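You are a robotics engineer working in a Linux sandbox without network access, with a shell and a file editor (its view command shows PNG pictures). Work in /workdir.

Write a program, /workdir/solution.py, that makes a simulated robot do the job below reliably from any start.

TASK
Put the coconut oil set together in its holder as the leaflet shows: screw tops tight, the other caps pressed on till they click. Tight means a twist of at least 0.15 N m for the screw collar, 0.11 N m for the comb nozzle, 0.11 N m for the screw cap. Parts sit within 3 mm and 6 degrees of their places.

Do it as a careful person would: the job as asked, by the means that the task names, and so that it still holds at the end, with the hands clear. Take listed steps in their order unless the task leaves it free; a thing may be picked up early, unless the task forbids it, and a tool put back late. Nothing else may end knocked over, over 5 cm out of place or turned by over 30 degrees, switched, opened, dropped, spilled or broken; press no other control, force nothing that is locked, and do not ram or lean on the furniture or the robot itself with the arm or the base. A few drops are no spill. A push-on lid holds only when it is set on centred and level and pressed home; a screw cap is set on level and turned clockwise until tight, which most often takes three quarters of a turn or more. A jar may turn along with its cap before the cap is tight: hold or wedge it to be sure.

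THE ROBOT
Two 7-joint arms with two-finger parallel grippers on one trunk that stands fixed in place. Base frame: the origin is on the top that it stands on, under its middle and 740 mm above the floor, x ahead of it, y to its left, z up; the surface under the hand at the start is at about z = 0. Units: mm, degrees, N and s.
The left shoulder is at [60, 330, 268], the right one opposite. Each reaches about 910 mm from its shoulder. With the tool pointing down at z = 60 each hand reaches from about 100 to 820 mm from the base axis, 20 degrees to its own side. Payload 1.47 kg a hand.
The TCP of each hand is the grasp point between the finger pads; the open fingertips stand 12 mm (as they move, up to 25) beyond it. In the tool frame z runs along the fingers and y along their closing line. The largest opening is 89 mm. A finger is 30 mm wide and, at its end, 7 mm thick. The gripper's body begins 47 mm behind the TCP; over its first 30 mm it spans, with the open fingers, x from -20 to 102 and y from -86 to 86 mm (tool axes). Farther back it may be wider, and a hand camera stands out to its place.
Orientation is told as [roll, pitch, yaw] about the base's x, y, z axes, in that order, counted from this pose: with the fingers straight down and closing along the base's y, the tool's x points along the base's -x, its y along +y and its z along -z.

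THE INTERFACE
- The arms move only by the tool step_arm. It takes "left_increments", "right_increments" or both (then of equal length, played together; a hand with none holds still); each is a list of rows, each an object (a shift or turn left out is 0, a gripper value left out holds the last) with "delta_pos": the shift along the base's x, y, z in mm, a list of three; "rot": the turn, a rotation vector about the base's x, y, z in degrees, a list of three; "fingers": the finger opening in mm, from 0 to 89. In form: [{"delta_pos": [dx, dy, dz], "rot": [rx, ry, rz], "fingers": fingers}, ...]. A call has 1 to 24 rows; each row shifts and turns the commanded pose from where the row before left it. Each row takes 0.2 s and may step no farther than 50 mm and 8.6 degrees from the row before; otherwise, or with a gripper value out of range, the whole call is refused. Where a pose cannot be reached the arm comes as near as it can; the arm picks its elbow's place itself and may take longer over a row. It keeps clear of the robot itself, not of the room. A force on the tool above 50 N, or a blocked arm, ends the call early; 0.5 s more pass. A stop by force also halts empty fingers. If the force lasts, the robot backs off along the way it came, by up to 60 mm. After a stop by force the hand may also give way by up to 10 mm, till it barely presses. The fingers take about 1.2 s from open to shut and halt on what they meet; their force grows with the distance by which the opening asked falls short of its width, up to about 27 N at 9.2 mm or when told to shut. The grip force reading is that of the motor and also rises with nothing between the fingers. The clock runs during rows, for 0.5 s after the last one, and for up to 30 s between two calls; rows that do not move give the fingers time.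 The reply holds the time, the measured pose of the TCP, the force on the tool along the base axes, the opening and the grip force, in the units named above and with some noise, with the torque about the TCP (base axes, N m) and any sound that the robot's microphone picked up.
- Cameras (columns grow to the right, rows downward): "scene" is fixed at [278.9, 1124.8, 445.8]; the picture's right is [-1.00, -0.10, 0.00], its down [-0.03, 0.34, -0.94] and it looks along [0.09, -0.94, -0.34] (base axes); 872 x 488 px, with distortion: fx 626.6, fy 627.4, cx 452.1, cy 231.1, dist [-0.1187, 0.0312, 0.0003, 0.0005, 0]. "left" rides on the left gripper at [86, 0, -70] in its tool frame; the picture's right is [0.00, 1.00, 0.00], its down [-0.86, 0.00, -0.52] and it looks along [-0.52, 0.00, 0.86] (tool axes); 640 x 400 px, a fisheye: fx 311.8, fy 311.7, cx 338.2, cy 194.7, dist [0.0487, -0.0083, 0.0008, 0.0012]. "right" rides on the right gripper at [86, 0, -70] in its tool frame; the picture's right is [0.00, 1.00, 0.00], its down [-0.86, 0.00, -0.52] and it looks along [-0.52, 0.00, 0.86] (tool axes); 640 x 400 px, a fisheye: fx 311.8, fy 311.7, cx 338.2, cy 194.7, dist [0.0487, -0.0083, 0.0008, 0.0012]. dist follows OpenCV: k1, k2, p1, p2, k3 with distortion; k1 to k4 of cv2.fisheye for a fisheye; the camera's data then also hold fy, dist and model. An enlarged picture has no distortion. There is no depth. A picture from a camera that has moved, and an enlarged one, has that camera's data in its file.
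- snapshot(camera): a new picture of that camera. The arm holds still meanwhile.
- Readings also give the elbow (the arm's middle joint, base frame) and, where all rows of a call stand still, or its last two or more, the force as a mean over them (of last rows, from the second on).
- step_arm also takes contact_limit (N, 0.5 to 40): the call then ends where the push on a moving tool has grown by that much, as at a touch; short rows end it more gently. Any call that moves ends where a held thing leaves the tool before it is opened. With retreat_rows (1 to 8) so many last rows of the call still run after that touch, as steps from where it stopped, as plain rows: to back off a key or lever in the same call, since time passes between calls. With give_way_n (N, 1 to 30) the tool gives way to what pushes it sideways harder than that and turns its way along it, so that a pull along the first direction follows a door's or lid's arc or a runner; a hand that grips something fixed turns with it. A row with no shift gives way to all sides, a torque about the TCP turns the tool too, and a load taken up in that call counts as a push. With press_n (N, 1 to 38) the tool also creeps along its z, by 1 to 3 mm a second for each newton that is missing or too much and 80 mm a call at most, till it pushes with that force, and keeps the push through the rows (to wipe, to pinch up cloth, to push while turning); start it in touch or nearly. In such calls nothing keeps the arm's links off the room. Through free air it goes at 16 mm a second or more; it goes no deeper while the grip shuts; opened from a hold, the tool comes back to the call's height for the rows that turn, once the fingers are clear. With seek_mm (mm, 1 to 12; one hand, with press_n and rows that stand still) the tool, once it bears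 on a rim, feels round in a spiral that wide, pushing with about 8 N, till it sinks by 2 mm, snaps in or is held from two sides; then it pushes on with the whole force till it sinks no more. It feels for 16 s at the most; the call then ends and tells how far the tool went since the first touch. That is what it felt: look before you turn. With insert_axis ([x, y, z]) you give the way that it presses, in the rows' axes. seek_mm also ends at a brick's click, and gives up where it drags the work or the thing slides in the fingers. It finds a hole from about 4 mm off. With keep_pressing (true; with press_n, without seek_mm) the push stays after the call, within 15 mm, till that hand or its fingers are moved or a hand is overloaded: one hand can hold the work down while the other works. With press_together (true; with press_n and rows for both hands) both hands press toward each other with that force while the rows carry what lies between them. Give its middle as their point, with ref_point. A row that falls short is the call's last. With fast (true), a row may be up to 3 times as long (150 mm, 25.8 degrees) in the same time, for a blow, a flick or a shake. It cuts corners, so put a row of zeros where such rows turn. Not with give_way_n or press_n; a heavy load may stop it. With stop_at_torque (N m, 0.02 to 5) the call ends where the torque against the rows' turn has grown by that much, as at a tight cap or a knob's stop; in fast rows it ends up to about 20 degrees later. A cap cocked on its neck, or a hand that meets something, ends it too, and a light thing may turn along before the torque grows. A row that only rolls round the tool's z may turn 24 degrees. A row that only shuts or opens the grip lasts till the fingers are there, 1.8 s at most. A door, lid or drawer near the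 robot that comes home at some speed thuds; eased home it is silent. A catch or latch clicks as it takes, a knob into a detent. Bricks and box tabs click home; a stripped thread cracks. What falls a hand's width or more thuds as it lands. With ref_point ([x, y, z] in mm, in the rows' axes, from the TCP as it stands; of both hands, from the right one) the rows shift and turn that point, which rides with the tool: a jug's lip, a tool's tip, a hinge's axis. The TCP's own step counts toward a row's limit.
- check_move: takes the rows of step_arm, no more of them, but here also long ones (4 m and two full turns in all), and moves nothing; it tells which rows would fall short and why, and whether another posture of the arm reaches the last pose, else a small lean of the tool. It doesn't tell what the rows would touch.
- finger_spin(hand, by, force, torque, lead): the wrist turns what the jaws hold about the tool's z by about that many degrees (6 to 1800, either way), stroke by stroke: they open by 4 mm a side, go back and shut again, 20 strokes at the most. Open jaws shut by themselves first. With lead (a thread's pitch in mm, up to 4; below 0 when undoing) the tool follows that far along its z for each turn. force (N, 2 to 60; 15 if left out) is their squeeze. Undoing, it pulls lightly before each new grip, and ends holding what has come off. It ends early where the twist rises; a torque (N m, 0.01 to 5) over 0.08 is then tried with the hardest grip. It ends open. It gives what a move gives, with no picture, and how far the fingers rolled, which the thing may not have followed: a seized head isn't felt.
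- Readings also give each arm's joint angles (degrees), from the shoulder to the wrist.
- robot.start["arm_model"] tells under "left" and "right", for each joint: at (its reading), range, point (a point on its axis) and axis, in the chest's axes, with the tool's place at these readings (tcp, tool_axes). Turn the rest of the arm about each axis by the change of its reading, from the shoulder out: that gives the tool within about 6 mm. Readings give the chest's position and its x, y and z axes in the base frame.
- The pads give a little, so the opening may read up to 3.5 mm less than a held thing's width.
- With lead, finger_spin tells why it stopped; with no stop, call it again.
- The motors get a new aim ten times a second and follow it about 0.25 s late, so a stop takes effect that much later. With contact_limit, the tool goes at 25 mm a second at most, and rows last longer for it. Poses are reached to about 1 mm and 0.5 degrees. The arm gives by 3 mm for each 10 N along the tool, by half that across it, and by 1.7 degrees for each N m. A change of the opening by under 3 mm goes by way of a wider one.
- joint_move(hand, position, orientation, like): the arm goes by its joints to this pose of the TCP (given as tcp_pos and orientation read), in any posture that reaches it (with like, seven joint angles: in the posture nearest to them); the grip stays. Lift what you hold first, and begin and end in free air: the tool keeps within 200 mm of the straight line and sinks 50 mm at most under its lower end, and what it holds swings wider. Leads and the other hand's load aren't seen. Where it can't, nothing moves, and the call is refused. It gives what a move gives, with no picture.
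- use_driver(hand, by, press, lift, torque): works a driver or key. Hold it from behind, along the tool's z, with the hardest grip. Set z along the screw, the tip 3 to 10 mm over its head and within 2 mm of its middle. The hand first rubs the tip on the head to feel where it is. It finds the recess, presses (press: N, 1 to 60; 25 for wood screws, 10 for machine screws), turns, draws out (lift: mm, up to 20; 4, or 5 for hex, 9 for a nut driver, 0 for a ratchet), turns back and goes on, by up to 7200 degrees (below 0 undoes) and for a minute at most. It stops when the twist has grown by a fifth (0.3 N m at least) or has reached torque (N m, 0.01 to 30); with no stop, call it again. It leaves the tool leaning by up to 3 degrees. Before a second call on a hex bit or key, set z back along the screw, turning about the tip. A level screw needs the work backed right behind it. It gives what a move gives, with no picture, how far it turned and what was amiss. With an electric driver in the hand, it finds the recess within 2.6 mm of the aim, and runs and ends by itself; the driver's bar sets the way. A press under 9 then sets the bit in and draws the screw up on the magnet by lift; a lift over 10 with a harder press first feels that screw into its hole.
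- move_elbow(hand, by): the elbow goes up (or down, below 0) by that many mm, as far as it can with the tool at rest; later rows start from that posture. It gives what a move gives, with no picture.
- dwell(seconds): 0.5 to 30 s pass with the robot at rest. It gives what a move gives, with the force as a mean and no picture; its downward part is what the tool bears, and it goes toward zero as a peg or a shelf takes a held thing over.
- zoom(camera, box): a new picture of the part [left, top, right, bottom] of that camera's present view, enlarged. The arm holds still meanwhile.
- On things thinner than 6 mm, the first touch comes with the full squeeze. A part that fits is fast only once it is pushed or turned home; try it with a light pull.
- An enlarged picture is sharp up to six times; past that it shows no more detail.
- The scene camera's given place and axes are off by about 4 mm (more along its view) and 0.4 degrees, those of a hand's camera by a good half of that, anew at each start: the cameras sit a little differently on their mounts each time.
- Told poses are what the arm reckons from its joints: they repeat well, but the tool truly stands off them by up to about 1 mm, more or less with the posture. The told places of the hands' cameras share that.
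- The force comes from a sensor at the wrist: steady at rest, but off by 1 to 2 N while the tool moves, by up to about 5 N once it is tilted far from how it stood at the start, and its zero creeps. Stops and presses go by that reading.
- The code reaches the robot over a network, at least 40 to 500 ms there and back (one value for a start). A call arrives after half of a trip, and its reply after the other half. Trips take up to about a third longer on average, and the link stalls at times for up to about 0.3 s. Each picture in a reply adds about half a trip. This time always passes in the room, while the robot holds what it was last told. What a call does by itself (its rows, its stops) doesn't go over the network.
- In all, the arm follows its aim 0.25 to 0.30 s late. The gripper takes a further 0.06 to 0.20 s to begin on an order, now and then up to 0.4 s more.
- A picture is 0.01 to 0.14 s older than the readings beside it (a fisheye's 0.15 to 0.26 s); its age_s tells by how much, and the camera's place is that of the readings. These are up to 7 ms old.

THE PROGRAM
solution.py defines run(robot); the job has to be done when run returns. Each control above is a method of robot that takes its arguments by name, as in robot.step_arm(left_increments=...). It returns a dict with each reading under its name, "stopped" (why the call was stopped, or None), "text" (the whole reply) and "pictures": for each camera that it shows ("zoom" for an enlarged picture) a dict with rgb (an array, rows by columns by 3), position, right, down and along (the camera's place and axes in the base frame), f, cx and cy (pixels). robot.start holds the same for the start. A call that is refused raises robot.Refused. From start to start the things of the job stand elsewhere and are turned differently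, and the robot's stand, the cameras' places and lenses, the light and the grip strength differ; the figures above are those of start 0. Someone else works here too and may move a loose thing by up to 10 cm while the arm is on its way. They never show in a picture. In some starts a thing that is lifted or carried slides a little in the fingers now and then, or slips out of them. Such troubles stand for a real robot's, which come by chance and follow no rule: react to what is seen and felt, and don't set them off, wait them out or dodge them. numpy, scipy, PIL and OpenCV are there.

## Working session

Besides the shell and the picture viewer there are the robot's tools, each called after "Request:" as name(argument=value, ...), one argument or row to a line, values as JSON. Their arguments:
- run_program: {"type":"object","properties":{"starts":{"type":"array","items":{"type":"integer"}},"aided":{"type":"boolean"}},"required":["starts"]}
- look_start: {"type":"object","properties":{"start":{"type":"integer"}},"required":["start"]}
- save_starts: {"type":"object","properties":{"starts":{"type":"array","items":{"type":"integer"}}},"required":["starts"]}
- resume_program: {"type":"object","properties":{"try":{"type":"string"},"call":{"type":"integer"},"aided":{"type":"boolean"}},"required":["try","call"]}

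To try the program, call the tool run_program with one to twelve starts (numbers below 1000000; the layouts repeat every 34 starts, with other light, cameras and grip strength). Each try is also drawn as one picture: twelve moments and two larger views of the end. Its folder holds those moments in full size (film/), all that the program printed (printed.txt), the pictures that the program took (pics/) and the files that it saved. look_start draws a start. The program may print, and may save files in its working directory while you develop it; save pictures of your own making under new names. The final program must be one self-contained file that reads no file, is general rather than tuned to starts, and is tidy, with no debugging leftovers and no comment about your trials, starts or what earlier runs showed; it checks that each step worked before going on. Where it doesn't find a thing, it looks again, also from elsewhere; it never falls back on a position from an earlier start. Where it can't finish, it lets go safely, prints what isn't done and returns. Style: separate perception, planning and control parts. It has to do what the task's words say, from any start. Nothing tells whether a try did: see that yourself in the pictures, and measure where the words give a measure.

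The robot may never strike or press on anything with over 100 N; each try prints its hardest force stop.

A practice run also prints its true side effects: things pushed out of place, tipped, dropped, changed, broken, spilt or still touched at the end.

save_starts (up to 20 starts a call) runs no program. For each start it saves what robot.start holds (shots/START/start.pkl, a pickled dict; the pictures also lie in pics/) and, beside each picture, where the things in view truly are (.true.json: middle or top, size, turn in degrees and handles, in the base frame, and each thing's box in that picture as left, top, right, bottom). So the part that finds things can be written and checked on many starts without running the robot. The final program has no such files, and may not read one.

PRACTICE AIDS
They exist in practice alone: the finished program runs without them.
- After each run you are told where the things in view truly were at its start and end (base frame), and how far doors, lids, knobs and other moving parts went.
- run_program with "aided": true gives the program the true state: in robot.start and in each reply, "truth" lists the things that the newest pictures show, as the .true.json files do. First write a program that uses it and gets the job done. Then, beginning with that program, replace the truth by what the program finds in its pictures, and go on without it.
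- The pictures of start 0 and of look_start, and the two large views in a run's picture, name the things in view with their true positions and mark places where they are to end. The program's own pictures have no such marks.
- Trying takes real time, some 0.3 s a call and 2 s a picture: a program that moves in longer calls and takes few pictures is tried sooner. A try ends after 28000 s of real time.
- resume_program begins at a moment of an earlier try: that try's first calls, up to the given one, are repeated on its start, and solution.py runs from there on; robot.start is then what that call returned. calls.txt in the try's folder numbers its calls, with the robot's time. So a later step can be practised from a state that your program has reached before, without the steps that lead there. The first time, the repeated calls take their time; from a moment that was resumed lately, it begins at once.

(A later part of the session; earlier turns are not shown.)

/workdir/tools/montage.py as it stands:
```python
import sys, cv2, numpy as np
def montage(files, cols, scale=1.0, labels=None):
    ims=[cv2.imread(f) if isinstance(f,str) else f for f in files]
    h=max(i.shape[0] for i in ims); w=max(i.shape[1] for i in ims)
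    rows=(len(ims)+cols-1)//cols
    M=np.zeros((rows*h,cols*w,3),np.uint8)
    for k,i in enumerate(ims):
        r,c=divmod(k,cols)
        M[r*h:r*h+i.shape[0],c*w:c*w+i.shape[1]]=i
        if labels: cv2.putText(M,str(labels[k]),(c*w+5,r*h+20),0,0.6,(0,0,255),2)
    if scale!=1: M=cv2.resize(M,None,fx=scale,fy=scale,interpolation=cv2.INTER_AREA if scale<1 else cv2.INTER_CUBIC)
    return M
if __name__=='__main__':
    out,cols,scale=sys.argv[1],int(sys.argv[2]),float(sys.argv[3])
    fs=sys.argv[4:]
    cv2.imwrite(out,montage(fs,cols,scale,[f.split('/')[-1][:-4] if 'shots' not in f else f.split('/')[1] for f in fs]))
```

Request:
run_program(
  starts=[1],
)

```text
start 1: the program ran to its end; ended at 2 s after 10 calls; force stops 0; side effects: none; picture: runs/003_start1/film.png
truly, at the start (base frame, mm): marble bottle holder middle [332.0, 265.0, 16.0], turned -132.0 degrees; brown square bottle middle [239.0, 327.0, 44.0], turned -131.0 degrees; white square bottle middle [438.0, 474.0, 49.0], turned -132.0 degrees; blue square bottle middle [435.0, 210.0, 36.0], turned 42.0 degrees; pump middle [231.0, 40.0, 50.0], turned -135.0 degrees; screw collar middle [339.0, -52.0, 10.0], turned -80.0 degrees; pump button middle [363.0, 52.0, 8.0], turned 126.0 degrees; pump hood middle [53.0, 138.0, 17.0], turned -73.0 degrees; comb nozzle middle [572.0, 382.0, 36.0], turned 86.0 degrees; tip cap middle [375.0, 153.0, 8.0], turned 160.0 degrees; roller ball insert middle [175.0, 181.0, 10.0], turned 73.0 degrees; screw cap middle [328.0, 112.0, 15.0], turned -77.0 degrees; leaflet middle [645.0, 92.0, 133.0], turned -135.0 degrees
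truly, at the end (base frame, mm): marble bottle holder middle [332.0, 265.0, 16.0], turned -132.0 degrees; brown square bottle middle [239.0, 327.0, 44.0], turned -131.0 degrees; white square bottle middle [438.0, 474.0, 49.0], turned -132.0 degrees; blue square bottle middle [435.0, 210.0, 36.0], turned 42.0 degrees; pump middle [231.0, 40.0, 50.0], turned -135.0 degrees; screw collar middle [339.0, -52.0, 10.0], turned -80.0 degrees; pump button middle [363.0, 52.0, 8.0], turned 126.0 degrees; pump hood middle [53.0, 138.0, 17.0], turned -73.0 degrees; comb nozzle middle [572.0, 382.0, 36.0], turned 86.0 degrees; tip cap middle [375.0, 153.0, 8.0], turned 160.0 degrees; roller ball insert middle [175.0, 181.0, 10.0], turned 73.0 degrees; screw cap middle [328.0, 112.0, 15.0], turned -77.0 degrees; leaflet middle [645.0, 92.0, 133.0], turned -135.0 degrees
1.49 times; it has an f, cx and cy of its own
{'position': array([616.4, 964.4, 511.9]), 'right': array([-0.9463,  0.3232,  0.    ]), 'down': array([ 0.1469,  0.4301, -0.8908]), 'along': array([-0.2879, -0.8429, -0.4545]), 'f': 932.1, 'cx': 746.6, 'cy': 237.5, 'age_s': 0.102, 'rgb': (487, 872, 3)}
2.64 times; it has an f, cx and cy of its own
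{'position': array([616.4, 964.4, 511.9]), 'right': array([-0.9463,  0.3232,  0.    ]), 'down': array([ 0.1469,  0.4301, -0.8908]), 'along': array([-0.2879, -0.8429, -0.4545]), 'f': 1656.2, 'cx': 1288.5, 'cy': 407.4, 'age_s': 0.105, 'rgb': (487, 872, 3)}
2.70 times; it has an f, cx and cy of its own
{'position': array([616.4, 964.4, 511.9]), 'right': array([-0.9463,  0.3232,  0.    ]), 'down': array([ 0.1469,  0.4301, -0.8908]), 'along': array([-0.2879, -0.8429, -0.4545]), 'f': 1693.4, 'cx': 974.8, 'cy': 421.1, 'age_s': 0.095, 'rgb': (487, 872, 3)}
2.75 times; it has an f, cx and cy of its own
{'position': array([616.4, 964.4, 511.9]), 'right': array([-0.9463,  0.3232,  0.    ]), 'down': array([ 0.1469,  0.4301, -0.8908]), 'along': array([-0.2879, -0.8429, -0.4545]), 'f': 1723.4, 'cx': 1180.5, 'cy': 31.6, 'age_s': 0.085, 'rgb': (487, 872, 3)}
2.99 times; it has an f, cx and cy of its own
{'position': array([616.4, 964.4, 511.9]), 'right': array([-0.9463,  0.3232,  0.    ]), 'down': array([ 0.1469,  0.4301, -0.8908]), 'along': array([-0.2879, -0.8429, -0.4545]), 'f': 1874.8, 'cx': 898.2, 'cy': 186.0, 'age_s': 0.078, 'rgb': (487, 872, 3)}
taken
['Refused', '__class__', '__delattr__', '__dict__', '__dir__', '__doc__', '__eq__', '__firstlineno__', '__format__', '__ge__', '__getattr__', '__getattribute__', '__getstate__', '__gt__', '__hash__', '__init__', '__init_subclass__', '__le__', '__lt__', '__module__', '__ne__', '__new__', '__reduce__', '__reduce_ex__', '__repr__', '__setattr__', '__sizeof__', '__static_attributes__', '__str__', '__subclasshook__', '__weakref__', '_answer', '_n', 'start']
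```

```bash
cd /workdir; ls -R runs/003_start1 | head -50; cat runs/003_start1/calls.txt; cd runs/003_start1/pics; python3 ../../../tools/montage.py /workdir/view/m1.png 2 1 $(ls *zoom*.png | sed -n 2,5p);  python3 ../../../tools/montage.py /workdir/view/m2.png 2 1 $(ls *zoom*.png | sed -n 6,9p)
```

```text
runs/003_start1:
calls.txt
film
film.png
pics
printed.txt
solution.py

runs/003_start1/film:
00_0s.png
01_0s.png
02_0s.png
03_0s.png
04_0s.png
05_0s.png
06_2s.png
07_2s.png
08_2s.png
09_2s.png
10_2s.png
11_2s.png

runs/003_start1/pics:
000_left.json
000_left.png
000_right.json
000_right.png
000_scene.json
000_scene.png
001_zoom.json
001_zoom.png
002_zoom.json
002_zoom.png
003_zoom.json
003_zoom.png
004_zoom.json
004_zoom.png
005_zoom.json
005_zoom.png
006_zoom.json
006_zoom.png
007_zoom.json
007_zoom.png
008_zoom.json
008_zoom.png
009_zoom.json
009_zoom.png
010_right.json
010_right.png
1 0.1 s zoom
2 0.3 s zoom
3 0.5 s zoom
4 0.7 s zoom
5 0.8 s zoom
6 1.0 s zoom
7 1.2 s zoom
8 1.4 s zoom
9 1.6 s zoom
10 1.8 s snapshot
```

View /workdir/view/m1.png

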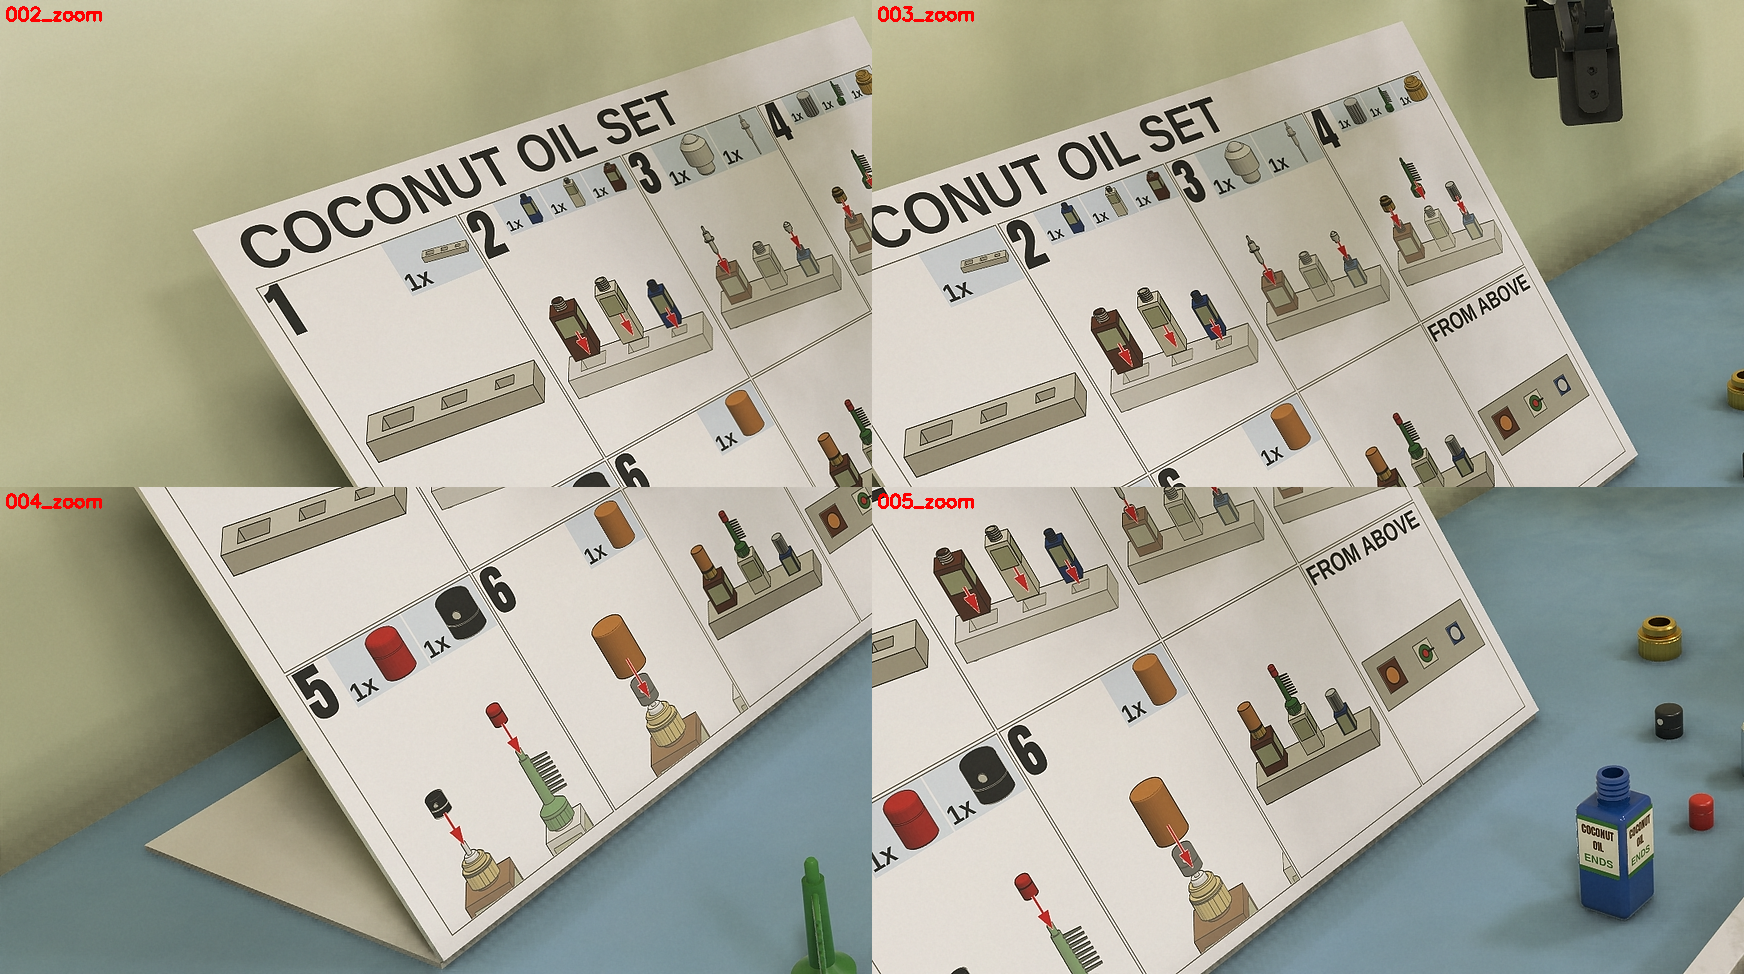

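View /workdir/view/m2.png

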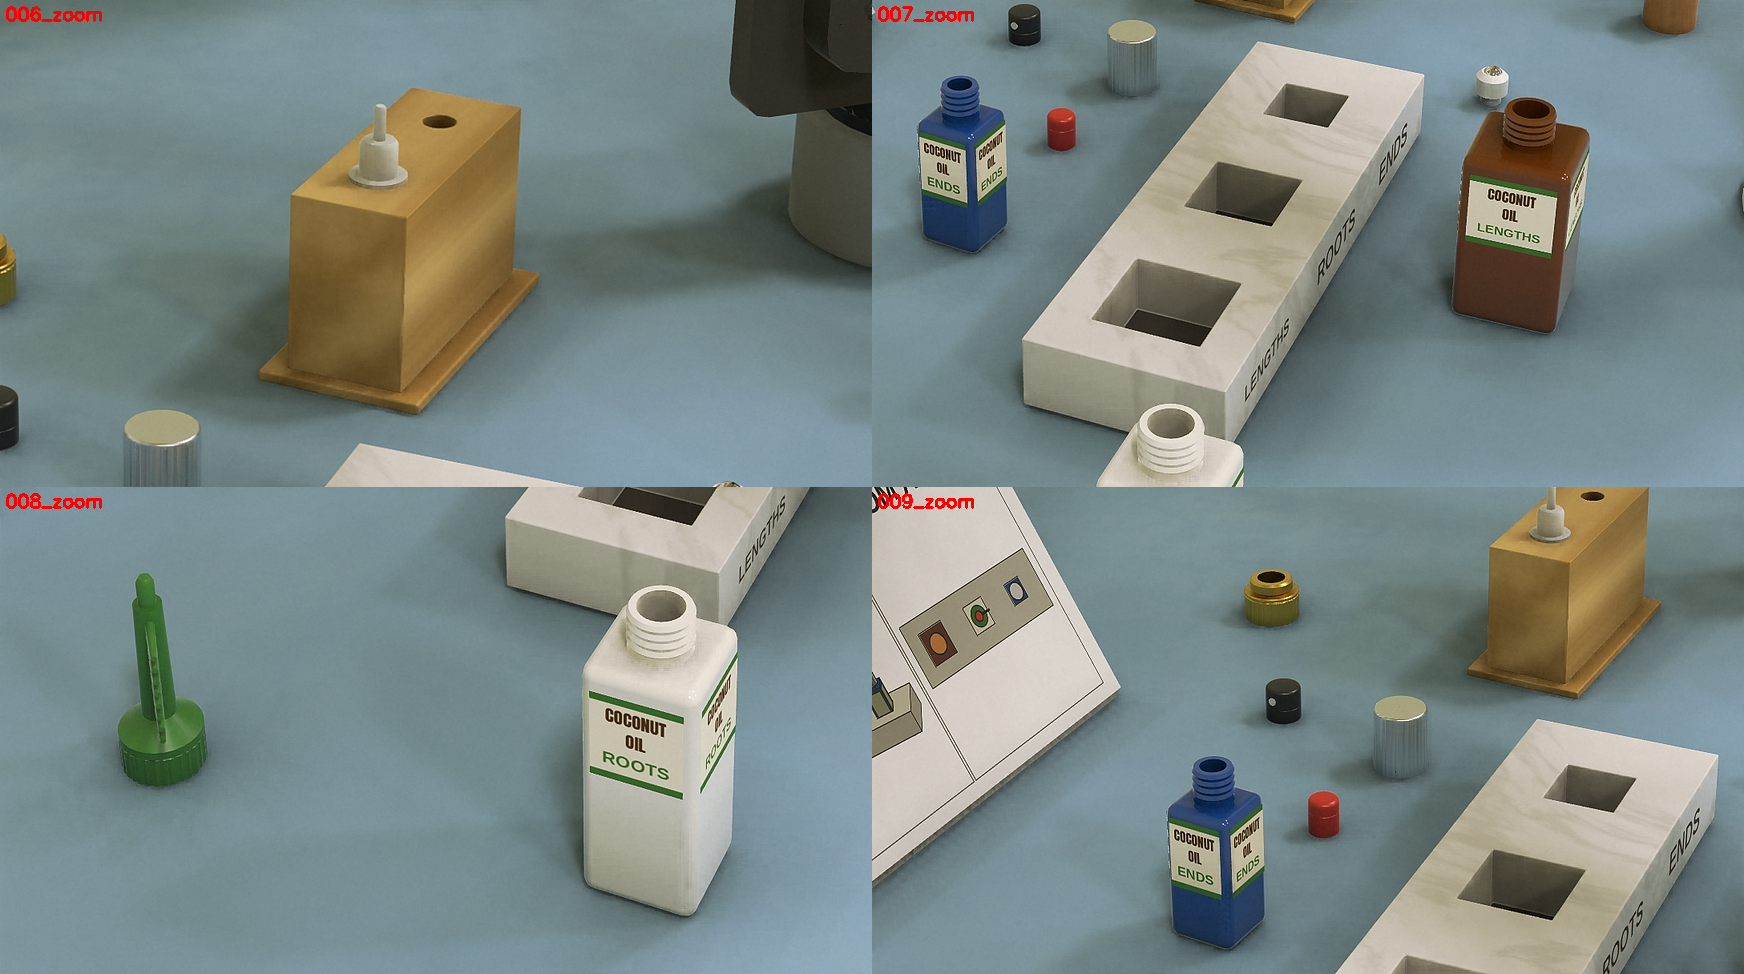

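```bash
cd /workdir; python3 tools/montage.py view/m1.png 3 0.75 $(for i in 14 15 16 17 18 20 25 28 31 32 33 24; do echo shots/$i/pics/000_scene.png; done)
python3 - <<'E'
import json,glob,pickle,numpy as np
S={'L':np.array([60,330]),'R':np.array([60,-330])}
for s in range(34):
    try: t=json.load(open(f'shots/{s}/pics/000_scene.true.json'))
    except: continue
    h=t['things'][0]
    side='L' if h['centre'][1]>0 else 'R'
    out=[]
    for x in t['things'][:-1]:
        d=np.linalg.norm(np.array(x['centre'][:2])-S[side])
        out.append(f"{d:.0f}")
    print(s,side,' '.join(out), set(tuple(x['size']) for x in t['things'])==set(tuple(x['size']) for x in json.load(open(f'shots/0/pics/000_scene.true.json'))['things']))
E
```

```text
0 L 291 582 494 657 337 431 448 451 276 464 466 304 True
1 L 280 179 404 394 337 473 411 192 515 361 188 345 True
2 R 245 427 328 376 400 428 284 341 386 180 369 369 True
3 L 362 466 700 557 337 251 365 222 290 487 420 310 True
5 L 353 275 371 461 337 291 462 115 211 350 389 291 True
6 R 476 261 254 324 466 240 315 476 108 422 157 186 True
7 L 257 434 666 292 337 247 385 302 486 456 242 178 True
8 L 371 403 290 395 337 248 180 426 174 249 404 422 True
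9 L 276 571 578 268 337 287 297 426 194 414 430 438 True
10 L 262 481 691 444 337 315 255 469 319 390 210 256 True
11 L 303 260 465 428 337 428 404 146 313 624 161 244 True
12 R 228 323 192 448 466 413 525 341 322 425 635 620 True
13 L 218 344 594 468 375 413 503 164 273 359 375 False
14 R 286 438 375 427 466 435 263 517 351 345 313 440 True
15 L 144 347 457 505 375 486 239 369 364 332 422 341 True
16 L 343 418 148 478 375 244 540 213 313 263 452 421 True
17 L 377 187 464 519 375 431 280 228 581 370 151 199 True
18 R 230 339 476 328 466 385 385 485 182 345 371 296 True
19 R 280 360 469 412 466 182 430 517 324 283 394 407 True
20 R 288 403 326 471 466 356 532 444 343 305 393 306 True
21 R 233 329 415 410 400 399 268 344 383 338 272 496 True
22 L 188 531 369 358 337 317 278 506 405 471 285 214 True
23 L 198 302 398 424 337 350 287 404 504 459 283 367 True
24 R 317 420 317 120 466 252 363 340 264 371 583 572 True
25 R 246 567 771 595 236 267 325 147 503 515 272 79 True
26 R 326 181 466 279 466 435 410 317 373 166 605 269 True
27 L 302 211 644 389 337 475 235 177 347 163 184 275 True
28 R 413 439 271 214 466 537 260 685 360 291 359 450 True
29 L 325 462 241 538 337 434 263 312 711 492 303 144 True
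30 L 289 197 432 216 337 352 269 162 466 370 415 274 True
31 R 322 283 204 483 466 627 428 160 408 249 346 415 True
32 R 292 243 208 416 466 656 438 580 207 306 505 345 True
33 R 253 333 458 216 466 581 308 362 418 396 303 423 True
```

View /workdir/view/m1.png

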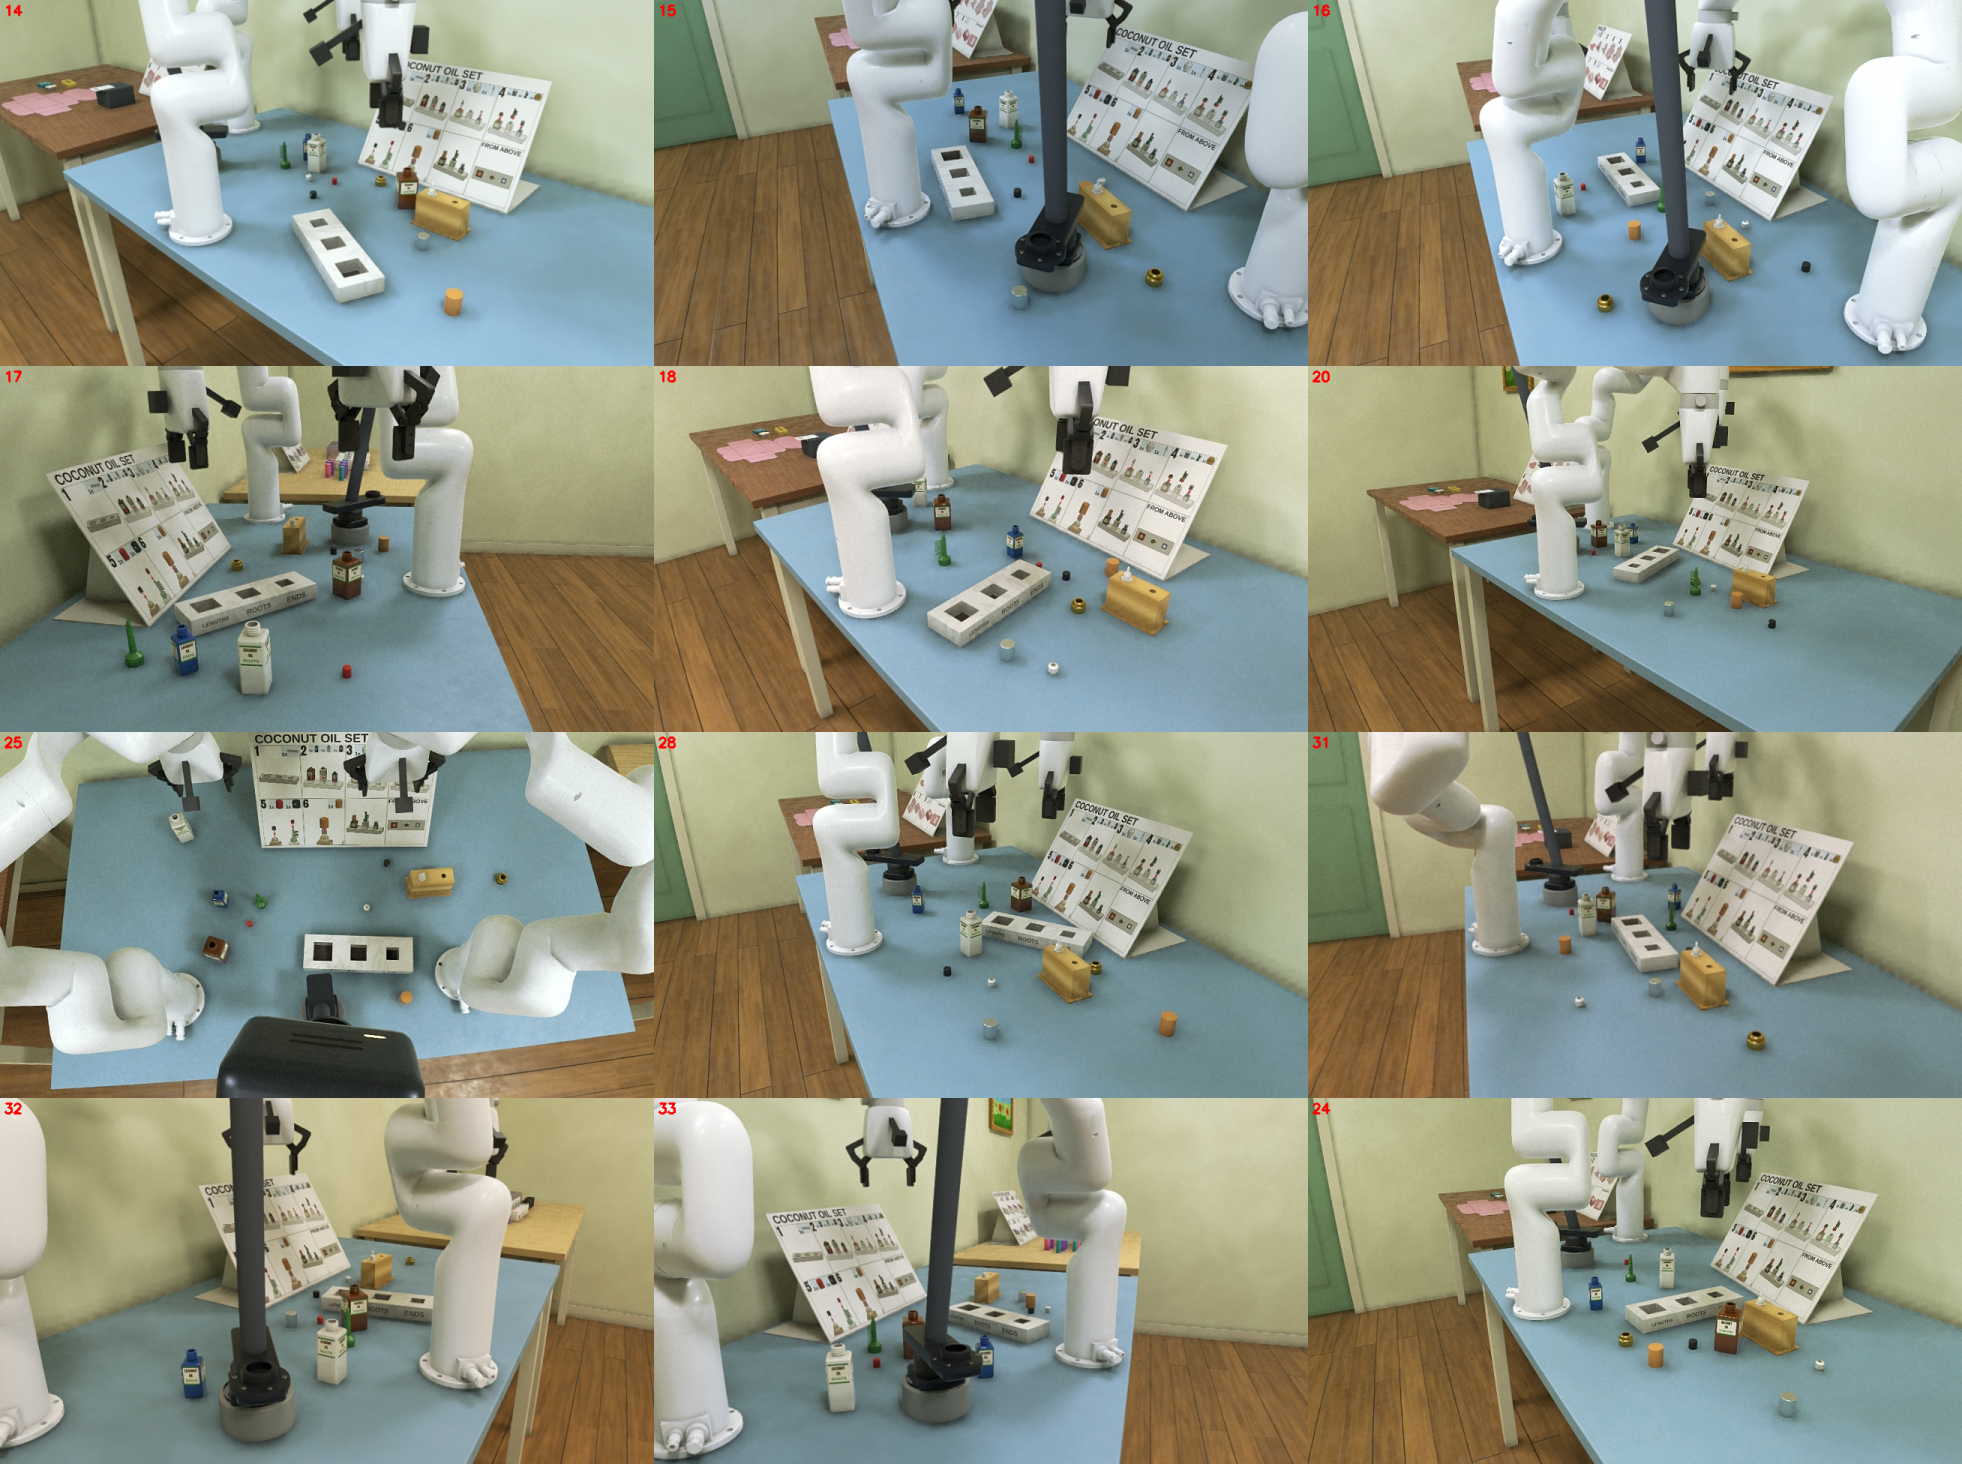

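```bash
cd /workdir; cat > tools/lib0.py <<'E'
import numpy as np, cv2, pickle
from scipy.spatial.transform import Rotation as Rot
R0=np.diag([-1.,1,-1])
def rpy(o): return Rot.from_euler('xyz',o,degrees=True).as_matrix()@R0
def torpy(R): return Rot.from_matrix(R@R0.T).as_euler('xyz',degrees=True)
def down(yaw,pitch=0): return Rot.from_euler('ZY',[yaw,pitch],degrees=True).as_matrix()@R0
class Bot:
    def __init__(s,robot):
        s.r=robot; s.st=robot.start; s.log=[]
    def call(s,name,**k):
        r=getattr(s.r,name)(**k)
        if 'left_tcp_pos' in r: s.st=r
        return r
    def pose(s,h): return np.array(s.st[h+'_tcp_pos']),rpy(s.st[h+'_orientation'])
    def rows(s,h,p,R,step=40,rstep=8):
        p0,Ra=s.pose(h); d=np.array(p,float)-p0; rv=Rot.from_matrix(R@Ra.T).as_rotvec(degrees=True)
        n=max(1,int(np.ceil(max(np.linalg.norm(d)/step,np.linalg.norm(rv)/rstep))))
        return [{"delta_pos":(d/n).tolist(),"rot":(rv/n).tolist()} for _ in range(n)]
    def go(s,h,p,R,step=40,rstep=8,**k):
        rows=s.rows(h,p,R,step,rstep)
        for i in range(0,len(rows),24):
            r=s.call('step_arm',**{h+'_increments':rows[i:i+24]},**k)
            if r['stopped']: print('STOPPED',r['stopped']); break
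        return r
    def grip(s,h,w,**k): return s.call('step_arm',**{h+'_increments':[{"fingers":w}]},**k)
def project(pic,P):
    P=np.atleast_2d(P)-pic['position']; x,y,z=P@pic['right'],P@pic['down'],P@pic['along']
    fy=pic.get('fy',pic['f'])
    if pic.get('model')=='fisheye':
        r=np.hypot(x,y)+1e-9; t=np.arctan2(r,z); k=pic['dist']; td=t*(1+k[0]*t**2+k[1]*t**4+k[2]*t**6+k[3]*t**8)
        u,v=x/r*td,y/r*td
    else:
        u,v=x/z,y/z
        if pic.get('model')=='radial':
            k1,k2,p1,p2,k3=pic['dist']; r2=u*u+v*v; g=1+k1*r2+k2*r2**2+k3*r2**3
            u,v=u*g+2*p1*u*v+p2*(r2+2*u*u),v*g+p1*(r2+2*v*v)+2*p2*u*v
    return np.c_[pic['f']*u+pic['cx'],fy*v+pic['cy']]
E
cat > solution.py <<'E'
import sys,time; sys.path.insert(0,'/workdir/tools')
from lib0 import *
def run(robot):
    b=Bot(robot); h='left'
    t=time.time()
    r=b.go(h,[350,330,250],down(0)); print(r['text'],r.keys(),list(r['pictures']),time.time()-t)
    for p,R in (([159,271,20],down(-30)),([159,271,20],down(150)),([200,330,20],down(180)),([230,330,20],down(180)),([260,330,20],down(180)),([260,330,20],down(0)),([771,340,20],down(0)),([800,340,20],down(0)),([54,186,20],down(0)),([60,0,20],down(0))):
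        rows=b.rows(h,p,R,1e4,100)
        t=time.time()
        r=robot.check_move(left_increments=rows); print(p,torpy(R).round(),'->',r['text'],[k for k in r.keys()],round(time.time()-t,2))
    for y in (90,180,270,360,270,180,90,0,-90,-180):
        r=b.go(h,[350,330,250],down(y)); print(y,r['stopped'],r['left_tcp_pos'],r['left_orientation'],r['left_joint angles'],r['left_elbow'],r['time'])
    print(r['text'])
E
```

```text
(no output)
```

Request:
run_program(
  starts=[1],
)

```text
start 1: the program ran to its end; ended at 32 s after 21 calls; force stops 0; side effects: none; picture: runs/004_start1/film.png
truly, at the start (base frame, mm): marble bottle holder middle [332.0, 265.0, 16.0], turned -132.0 degrees; brown square bottle middle [239.0, 327.0, 44.0], turned -131.0 degrees; white square bottle middle [438.0, 474.0, 49.0], turned -132.0 degrees; blue square bottle middle [435.0, 210.0, 36.0], turned 42.0 degrees; pump middle [231.0, 40.0, 50.0], turned -135.0 degrees; screw collar middle [339.0, -52.0, 10.0], turned -80.0 degrees; pump button middle [363.0, 52.0, 8.0], turned 126.0 degrees; pump hood middle [53.0, 138.0, 17.0], turned -73.0 degrees; comb nozzle middle [572.0, 382.0, 36.0], turned 86.0 degrees; tip cap middle [375.0, 153.0, 8.0], turned 160.0 degrees; roller ball insert middle [175.0, 181.0, 10.0], turned 73.0 degrees; screw cap middle [328.0, 112.0, 15.0], turned -77.0 degrees; leaflet middle [645.0, 92.0, 133.0], turned -135.0 degrees
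truly, at the end (base frame, mm): marble bottle holder middle [332.0, 265.0, 16.0], turned -132.0 degrees; brown square bottle middle [239.0, 327.0, 44.0], turned -131.0 degrees; white square bottle middle [438.0, 474.0, 49.0], turned -132.0 degrees; blue square bottle middle [435.0, 210.0, 36.0], turned 42.0 degrees; pump middle [231.0, 40.0, 50.0], turned -135.0 degrees; screw collar middle [339.0, -52.0, 10.0], turned -80.0 degrees; pump button middle [363.0, 52.0, 8.0], turned 126.0 degrees; pump hood middle [53.0, 138.0, 17.0], turned -73.0 degrees; comb nozzle middle [572.0, 382.0, 36.0], turned 86.0 degrees; tip cap middle [375.0, 153.0, 8.0], turned 160.0 degrees; roller ball insert middle [175.0, 181.0, 10.0], turned 73.0 degrees; screw cap middle [328.0, 112.0, 15.0], turned -77.0 degrees; leaflet middle [645.0, 92.0, 133.0], turned -135.0 degrees
11.0, 0.0] degrees about the base axes) ['stopped', 'text', 'left hand would fall short', 'pictures'] 0.24
[60, 0, 20] [0. 0. 0.] -> left hand would fall short: row 1 (row 1: joint 2, 7 at its end (1 is at the shoulder); short by 207.0 mm and 0.0 degrees; no clear posture reaches the last pose from here) ['stopped', 'text', 'left hand would fall short', 'pictures'] 0.24
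90 None [350.0, 330.7, 250.5] [-0.1, 0.1, 79.1] [-128.9, -115.7, 29.2, 133.8, 62.3, 150.3, 175.4] [258.0, 125.1, 182.1] 5.8
180 None [348.6, 331.1, 251.8] [0.0, 0.2, 79.8] [-129.0, -115.4, 29.1, 133.7, 61.8, 150.3, 175.7] [259.2, 125.0, 183.9] 6.7
270 None [351.4, 329.3, 249.6] [-0.1, 0.0, -90.1] [-85.2, -79.7, 49.3, 139.7, 50.8, 106.3, 35.4] [76.0, 46.0, 353.9] 11.7
360 None [349.9, 330.5, 249.3] [0.3, -0.1, 0.3] [-100.7, -96.4, 45.2, 137.9, 57.7, 123.3, 114.3] [151.9, 47.0, 272.0] 14.7
270 None [349.7, 330.2, 250.9] [0.0, 0.4, -90.1] [-85.0, -80.1, 48.9, 140.0, 50.5, 106.2, 35.2] [75.1, 45.0, 351.9] 17.8
180 None [350.4, 330.1, 250.0] [-0.3, 0.0, 179.9] [-66.7, -61.6, 46.4, 142.4, 39.3, 89.4, -40.7] [0.0, 94.1, 438.8] 20.8
90 None [350.6, 330.5, 249.8] [0.1, 0.1, 90.1] [-45.4, -46.8, 35.0, 144.4, 25.4, 78.0, -115.4] [-48.0, 177.9, 499.9] 23.8
0 None [348.6, 330.5, 249.8] [0.0, -0.2, 0.0] [9.1, -38.1, -7.5, 146.3, -4.9, 71.4, -175.3] [-76.9, 358.9, 531.0] 26.9
-90 None [349.3, 330.8, 250.8] [0.0, 0.0, -78.7] [128.2, -115.5, -29.4, 133.9, -62.1, 150.0, -175.4] [256.1, 537.1, 183.1] 30.4
-180 None [348.8, 329.8, 251.8] [0.0, 0.0, -79.7] [129.3, -115.7, -28.7, 133.6, -61.9, 150.6, -175.6] [259.0, 534.0, 182.0] 32.0
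time: 32.0
left_tcp_pos: [348.8, 329.8, 251.8]
left_orientation: [0.0, 0.0, -79.7]
left_ft_force: [-0.4, 0.6, 0.1]
left_wrist_torque: [-0.1, -0.05, 0.0]
left_opening: 88.7
left_grip_force: 0.1
left_joint angles: [129.3, -115.7, -28.7, 133.6, -61.9, 150.6, -175.6]
left_elbow: [259.0, 534.0, 182.0]
left hand out of reach, approached as far as the arm can: row 1 (row 1: joint 2, 7 at its end (1 is at the shoulder); short by 1.0 mm and 7.0 degrees)
right_tcp_pos: [460.1, 50.4, 262.0]
right_orientation: [0.0, 0.0, 0.0]
right_ft_force: [-0.2, -0.1, 0.0]
right_wrist_torque: [0.0, -0.03, 0.0]
right_opening: 88.7
right_grip_force: 0.0
right_joint angles: [38.9, 14.9, 5.4, 92.6, -1.5, 72.5, -135.4]
right_elbow: [155.0, -246.9, 538.0]
left joints allow a turn about the tool's z of: [0.0, -360.0]
chest position: [0.0, 0.2, 268.1]
chest axes: [[1.0, 0.0, 0.0], [0.0, 1.0, 0.0], [0.0, 0.0, 1.0]]
```

```bash
cd /workdir; head -32 runs/004_start1/printed.txt | cut -c1-420; ls runs/004_start1/pics | head -30; cat runs/004_start1/calls.txt | head -5
```

```text
time: 1.8
left_tcp_pos: [349.8, 329.8, 249.7]
left_orientation: [0.2, 0.0, 0.0]
left_ft_force: [-0.5, 0.2, 0.1]
left_wrist_torque: [-0.04, -0.06, -0.01]
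left_opening: 88.7
left_grip_force: 0.0
left_joint angles: [-44.4, -46.7, 34.5, 144.7, 24.8, 77.6, 155.3]
left_elbow: [-51.0, 180.1, 500.1]
right_tcp_pos: [460.2, 50.3, 262.0]
right_orientation: [0.0, 0.0, 0.0]
right_ft_force: [0.2, 0.1, -0.5]
right_wrist_torque: [-0.01, 0.04, 0.0]
right_opening: 88.7
right_grip_force: 0.1
right_joint angles: [38.9, 14.9, 5.4, 92.6, -1.5, 72.6, -135.4]
right_elbow: [155.0, -246.9, 538.0]
left joints allow a turn about the tool's z of: [360.0, -70.0]
chest position: [0.0, 0.2, 268.1]
chest axes: [[1.0, 0.0, 0.0], [0.0, 1.0, 0.0], [0.0, 0.0, 1.0]] dict_keys(['stopped', 'text', 'time', 'left_tcp_pos', 'left_orientation', 'left_ft_force', 'left_wrist_torque', 'left_opening', 'left_grip_force', 'left_joint angles', 'left_elbow', 'right_tcp_pos', 'right_orientation', 'right_ft_force', 'right_wrist_torque', 'right_opening', 'right_grip_force', 'right_joint angles', 'right_elbow', "left joints allow a t
[159, 271, 20] [  0.   0. -30.] -> left hand would fall short: row 1 (row 1: the arm would meet the robot's body; short by 120.0 mm and 12.0 degrees; no clear posture reaches the last pose from here) ['stopped', 'text', 'left hand would fall short', 'pictures'] 0.33
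[159, 271, 20] [  0.   0. 150.] -> left hand would fall short: row 1, 2 (row 1: the arm would meet the robot's body; short by 47.0 mm and 24.0 degrees; no clear posture reaches the last pose from here; it does with the tool turned by [-4.0, 14.0, 0.0] degrees about the base axes) ['stopped', 'text', 'left hand would fall short', 'pictures'] 0.42
[200, 330, 20] [  0.   0. 180.] -> left hand would fall short: row 1, 2 (row 1: joint 2, 7 at its end (1 is at the shoulder); short by 38.0 mm and 24.0 degrees; another posture of the arm reaches the last pose) ['stopped', 'text', 'left hand would fall short', 'pictures'] 0.42
[230, 330, 20] [  0.   0. 180.] -> left hand would fall short: row 1, 2 (row 1: joint 2, 7 at its end (1 is at the shoulder); short by 36.0 mm and 24.0 degrees; another posture of the arm reaches the last pose) ['stopped', 'text', 'left hand would fall short', 'pictures'] 0.36
[260, 330, 20] [  0.   0. 180.] -> left hand would fall short: row 1, 2 (row 1: joint 2, 7 at its end (1 is at the shoulder); short by 35.0 mm and 25.0 degrees; another posture of the arm reaches the last pose) ['stopped', 'text', 'left hand would fall short', 'pictures'] 0.33
[260, 330, 20] [0. 0. 0.] -> left hand would fall short: row 1 (row 1: the arm would meet the robot's body; short by 25.0 mm and 0.0 degrees; another posture of the arm reaches the last pose) ['stopped', 'text', 'left hand would fall short', 'pictures'] 0.19
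[771, 340, 20] [0. 0. 0.] -> every row is in reach ['stopped', 'text', 'every row is in reach', 'pictures'] 0.12
[800, 340, 20] [0. 0. 0.] -> left hand would fall short: row 1 (row 1: joint 1, 7 at its end (1 is at the shoulder); short by 18.0 mm and 0.0 degrees; no clear posture reaches the last pose from here; it does with the tool turned by [21.0, -21.0, 0.0] degrees about the base axes) ['stopped', 'text', 'left hand would fall short', 'pictures'] 0.29
[54, 186, 20] [0. 0. 0.] -> left hand would fall short: row 1 (row 1: the arm would meet the robot's body; short by 257.0 mm and 0.0 degrees; no clear posture reaches the last pose from here; it does with the tool turned by [11.0, 11.0, 0.0] degrees about the base axes) ['stopped', 'text', 'left hand would fall short', 'pictures'] 0.24
[60, 0, 20] [0. 0. 0.] -> left hand would fall short: row 1 (row 1: joint 2, 7 at its end (1 is at the shoulder); short by 207.0 mm and 0.0 degrees; no clear posture reaches the last pose from here) ['stopped', 'text', 'left hand would fall short', 'pictures'] 0.24
90 None [350.0, 330.7, 250.5] [-0.1, 0.1, 79.1] [-128.9, -115.7, 29.2, 133.8, 62.3, 150.3, 175.4] [258.0, 125.1, 182.1] 5.8
180 None [348.6, 331.1, 251.8] [0.0, 0.2, 79.8] [-129.0, -115.4, 29.1, 133.7, 61.8, 150.3, 175.7] [259.2, 125.0, 183.9] 6.7
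000_left.json
000_left.png
000_right.json
000_right.png
000_scene.json
000_scene.png
1 1.8 s step_arm
2 2.0 s check_move
3 2.1 s check_move
4 2.2 s check_move
5 2.3 s check_move
```

```bash
cd /workdir; cat >> tools/lib0.py <<'E'
def zoom_at(b,cam,P,half,pic=None):
    """zoom round the 3D point P; half = half height of the view in mm"""
    if pic is None: pic=b.r.start['pictures'][cam]
    if cam!='scene':
        p0,Ra=np.array(b.r.start[cam+'_tcp_pos']),rpy(b.r.start[cam+'_orientation']); p,R=b.pose(cam); D=R@Ra.T
        pic=dict(pic); pic['position']=p+D@(pic['position']-p0)
        for k in ('right','down','along'): pic[k]=D@pic[k]
    uv=project(pic,P)[0]; d=np.linalg.norm(np.array(P)-pic['position']); s=pic['f']*half/d
    H,W=pic['rgb'].shape[:2]
    box=[max(0,uv[0]-s*W/H),max(0,uv[1]-s),min(W,uv[0]+s*W/H),min(H,uv[1]+s)]
    r=b.r.zoom(camera=cam,box=[int(round(x)) for x in box]); z=r['pictures']['zoom']; z['state']={k:v for k,v in b.st.items() if k not in('pictures','text')}
    return z
E
cat > solution.py <<'E'
import sys,time; sys.path.insert(0,'/workdir/tools')
from lib0 import *
def run(robot):
    b=Bot(robot); h='left'; out=[]
    cam=robot.start['pictures']['scene']
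    P=np.array([430,480,200.])
    v=P+[0,0,60]-cam['position']; v/=np.linalg.norm(v)
    z=np.array([0,0,-1.]); z=z-v*(z@v); z/=np.linalg.norm(z)
    w=np.cross(v,z)
    Ra=np.c_[np.cross(-v,z),-v,z]
    Rb=np.c_[-v,np.cross(z,-v),z]
    print(torpy(Ra),torpy(Rb))
    r=b.go(h,P,Ra); print(r['left_joint angles'],r['left_orientation'],list(r['pictures']))
    out.append(zoom_at(b,'scene',P-z*100,150))
    out.append(zoom_at(b,'scene',P-z*30,70))
    r=b.go(h,P,down(-30))
    r=b.go(h,P,down(-90))
    Rb=np.c_[v,np.cross(z,v),z]
    r=b.go(h,P,Rb); print(r['left_joint angles'],r['left_orientation'])
    out.append(zoom_at(b,'scene',P-z*100,150))
    for o in (89,60,40,27,13,0):
        r=b.grip(h,o); print(o,r['left_opening'],r['left_grip_force'],r['time'])
        out.append(zoom_at(b,'scene',P-z*30,65))
        s=robot.snapshot(camera='left')['pictures']['left']; s['state']=out[-1]['state']; out.append(s)
    pickle.dump(out,open('geo1.pkl','wb'))
E
```

```text
(no output)
```

Request:
run_program(
  starts=[1],
)

```text
start 1: the program ran to its end; ended at 22 s after 25 calls; force stops 0; side effects: none; picture: runs/005_start1/film.png
truly, at the start (base frame, mm): marble bottle holder middle [332.0, 265.0, 16.0], turned -132.0 degrees; brown square bottle middle [239.0, 327.0, 44.0], turned -131.0 degrees; white square bottle middle [438.0, 474.0, 49.0], turned -132.0 degrees; blue square bottle middle [435.0, 210.0, 36.0], turned 42.0 degrees; pump middle [231.0, 40.0, 50.0], turned -135.0 degrees; screw collar middle [339.0, -52.0, 10.0], turned -80.0 degrees; pump button middle [363.0, 52.0, 8.0], turned 126.0 degrees; pump hood middle [53.0, 138.0, 17.0], turned -73.0 degrees; comb nozzle middle [572.0, 382.0, 36.0], turned 86.0 degrees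; tip cap middle [375.0, 153.0, 8.0], turned 160.0 degrees; roller ball insert middle [175.0, 181.0, 10.0], turned 73.0 degrees; screw cap middle [328.0, 112.0, 15.0], turned -77.0 degrees; leaflet middle [645.0, 92.0, 133.0], turned -135.0 degrees
truly, at the end (base frame, mm): marble bottle holder middle [332.0, 265.0, 16.0], turned -132.0 degrees; brown square bottle middle [239.0, 327.0, 44.0], turned -131.0 degrees; white square bottle middle [438.0, 474.0, 49.0], turned -132.0 degrees; blue square bottle middle [435.0, 210.0, 36.0], turned 42.0 degrees; pump middle [231.0, 40.0, 50.0], turned -135.0 degrees; screw collar middle [339.0, -52.0, 10.0], turned -80.0 degrees; pump button middle [363.0, 52.0, 8.0], turned 126.0 degrees; pump hood middle [53.0, 138.0, 17.0], turned -73.0 degrees; comb nozzle middle [572.0, 382.0, 36.0], turned 86.0 degrees; tip cap middle [375.0, 153.0, 8.0], turned 160.0 degrees; roller ball insert middle [175.0, 181.0, 10.0], turned 73.0 degrees; screw cap middle [328.0, 112.0, 15.0], turned -77.0 degrees; leaflet middle [645.0, 92.0, 133.0], turned -135.0 degrees
[ 25.88877572   0.         -21.04702175] [-2.54444375e-14  2.58887757e+01 -1.11047022e+02]
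[-56.3, -28.3, 42.0, 149.7, -3.6, 36.3, 146.2] [25.9, 0.1, -21.1] []
[-114.1, -115.7, 58.2, 142.3, 83.7, 103.9, 175.3] [0.6, -25.4, 66.2]
89 88.7 0.1 13.2
60 60.0 0.0 15.0
40 40.0 0.0 16.6
27 26.9 0.1 18.1
13 12.8 0.0 19.8
0 0.0 23.0 21.5
```

```bash
cd /workdir; ls runs/005_start1; cat > tools/rectify.py <<'E'
import sys; sys.path.insert(0,'/workdir/tools')
from lib0 import *
def rect(pic,O,U,V,ur,vr,sc,grid=10):
    """image of the plane O+u U+v V"""
    us=np.arange(ur[0],ur[1],1/sc); vs=np.arange(vr[0],vr[1],1/sc)
    uu,vv=np.meshgrid(us,vs); P=O+uu.reshape(-1,1)*U+vv.reshape(-1,1)*V
    uv=project(pic,P).reshape(uu.shape+(2,)).astype(np.float32)
    im=cv2.remap(pic['rgb'][:,:,::-1].copy(),uv[...,0],uv[...,1],cv2.INTER_CUBIC)
    im=(255*(im/255.)**0.6).astype(np.uint8)
    o=im.copy()
    for u in range(int(np.ceil(ur[0]/grid))*grid,int(ur[1])+1,grid):
        x=int((u-ur[0])*sc); cv2.line(o,(x,0),(x,o.shape[0]),(0,0,255) if u==0 else (0,255,255),1)
    for v in range(int(np.ceil(vr[0]/grid))*grid,int(vr[1])+1,grid):
        y=int((v-vr[0])*sc); cv2.line(o,(0,y),(o.shape[1],y),(0,0,255) if v==0 else (0,255,255),1)
    im=cv2.addWeighted(im,0.7,o,0.3,0)
    for u in range(int(np.ceil(ur[0]/grid/2))*grid*2,int(ur[1])+1,grid*2): cv2.putText(im,str(u),(int((u-ur[0])*sc)-8,im.shape[0]-4),0,0.35,(255,0,0),1)
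    for v in range(int(np.ceil(vr[0]/grid/2))*grid*2,int(vr[1])+1,grid*2): cv2.putText(im,str(v),(1,int((v-vr[0])*sc)+4),0,0.35,(255,0,0),1)
    return im
E
python3 - <<'E'
import sys; sys.path.insert(0,'/workdir/tools')
from rectify import *; from montage import montage
o=pickle.load(open('runs/005_start1/geo1.pkl','rb'))
def fr(p): return np.array(p['state']['left_tcp_pos']),rpy(p['state']['left_orientation'])
p,R=fr(o[0]); a=rect(o[0],p,R[:,0],R[:,2],(-120,140),(-250,40),2.5)
p,R=fr(o[2]); b=rect(o[2],p,R[:,1],R[:,2],(-130,130),(-250,40),2.5)
cv2.imwrite('view/m1.png',np.hstack([a,b]))
ims=[]
for k in range(3,15,2):
    p,R=fr(o[k]); ims.append(rect(o[k],p,R[:,1],R[:,2],(-95,95),(-95,35),3.2))
cv2.imwrite('view/m2.png',montage(ims,3))
cv2.imwrite('view/m3.png',montage([o[k]['rgb'][:,:,::-1] for k in (4,10,14)],3,0.9))
E
```

```text
calls.txt
film
film.png
geo1.pkl
pics
printed.txt
solution.py
```

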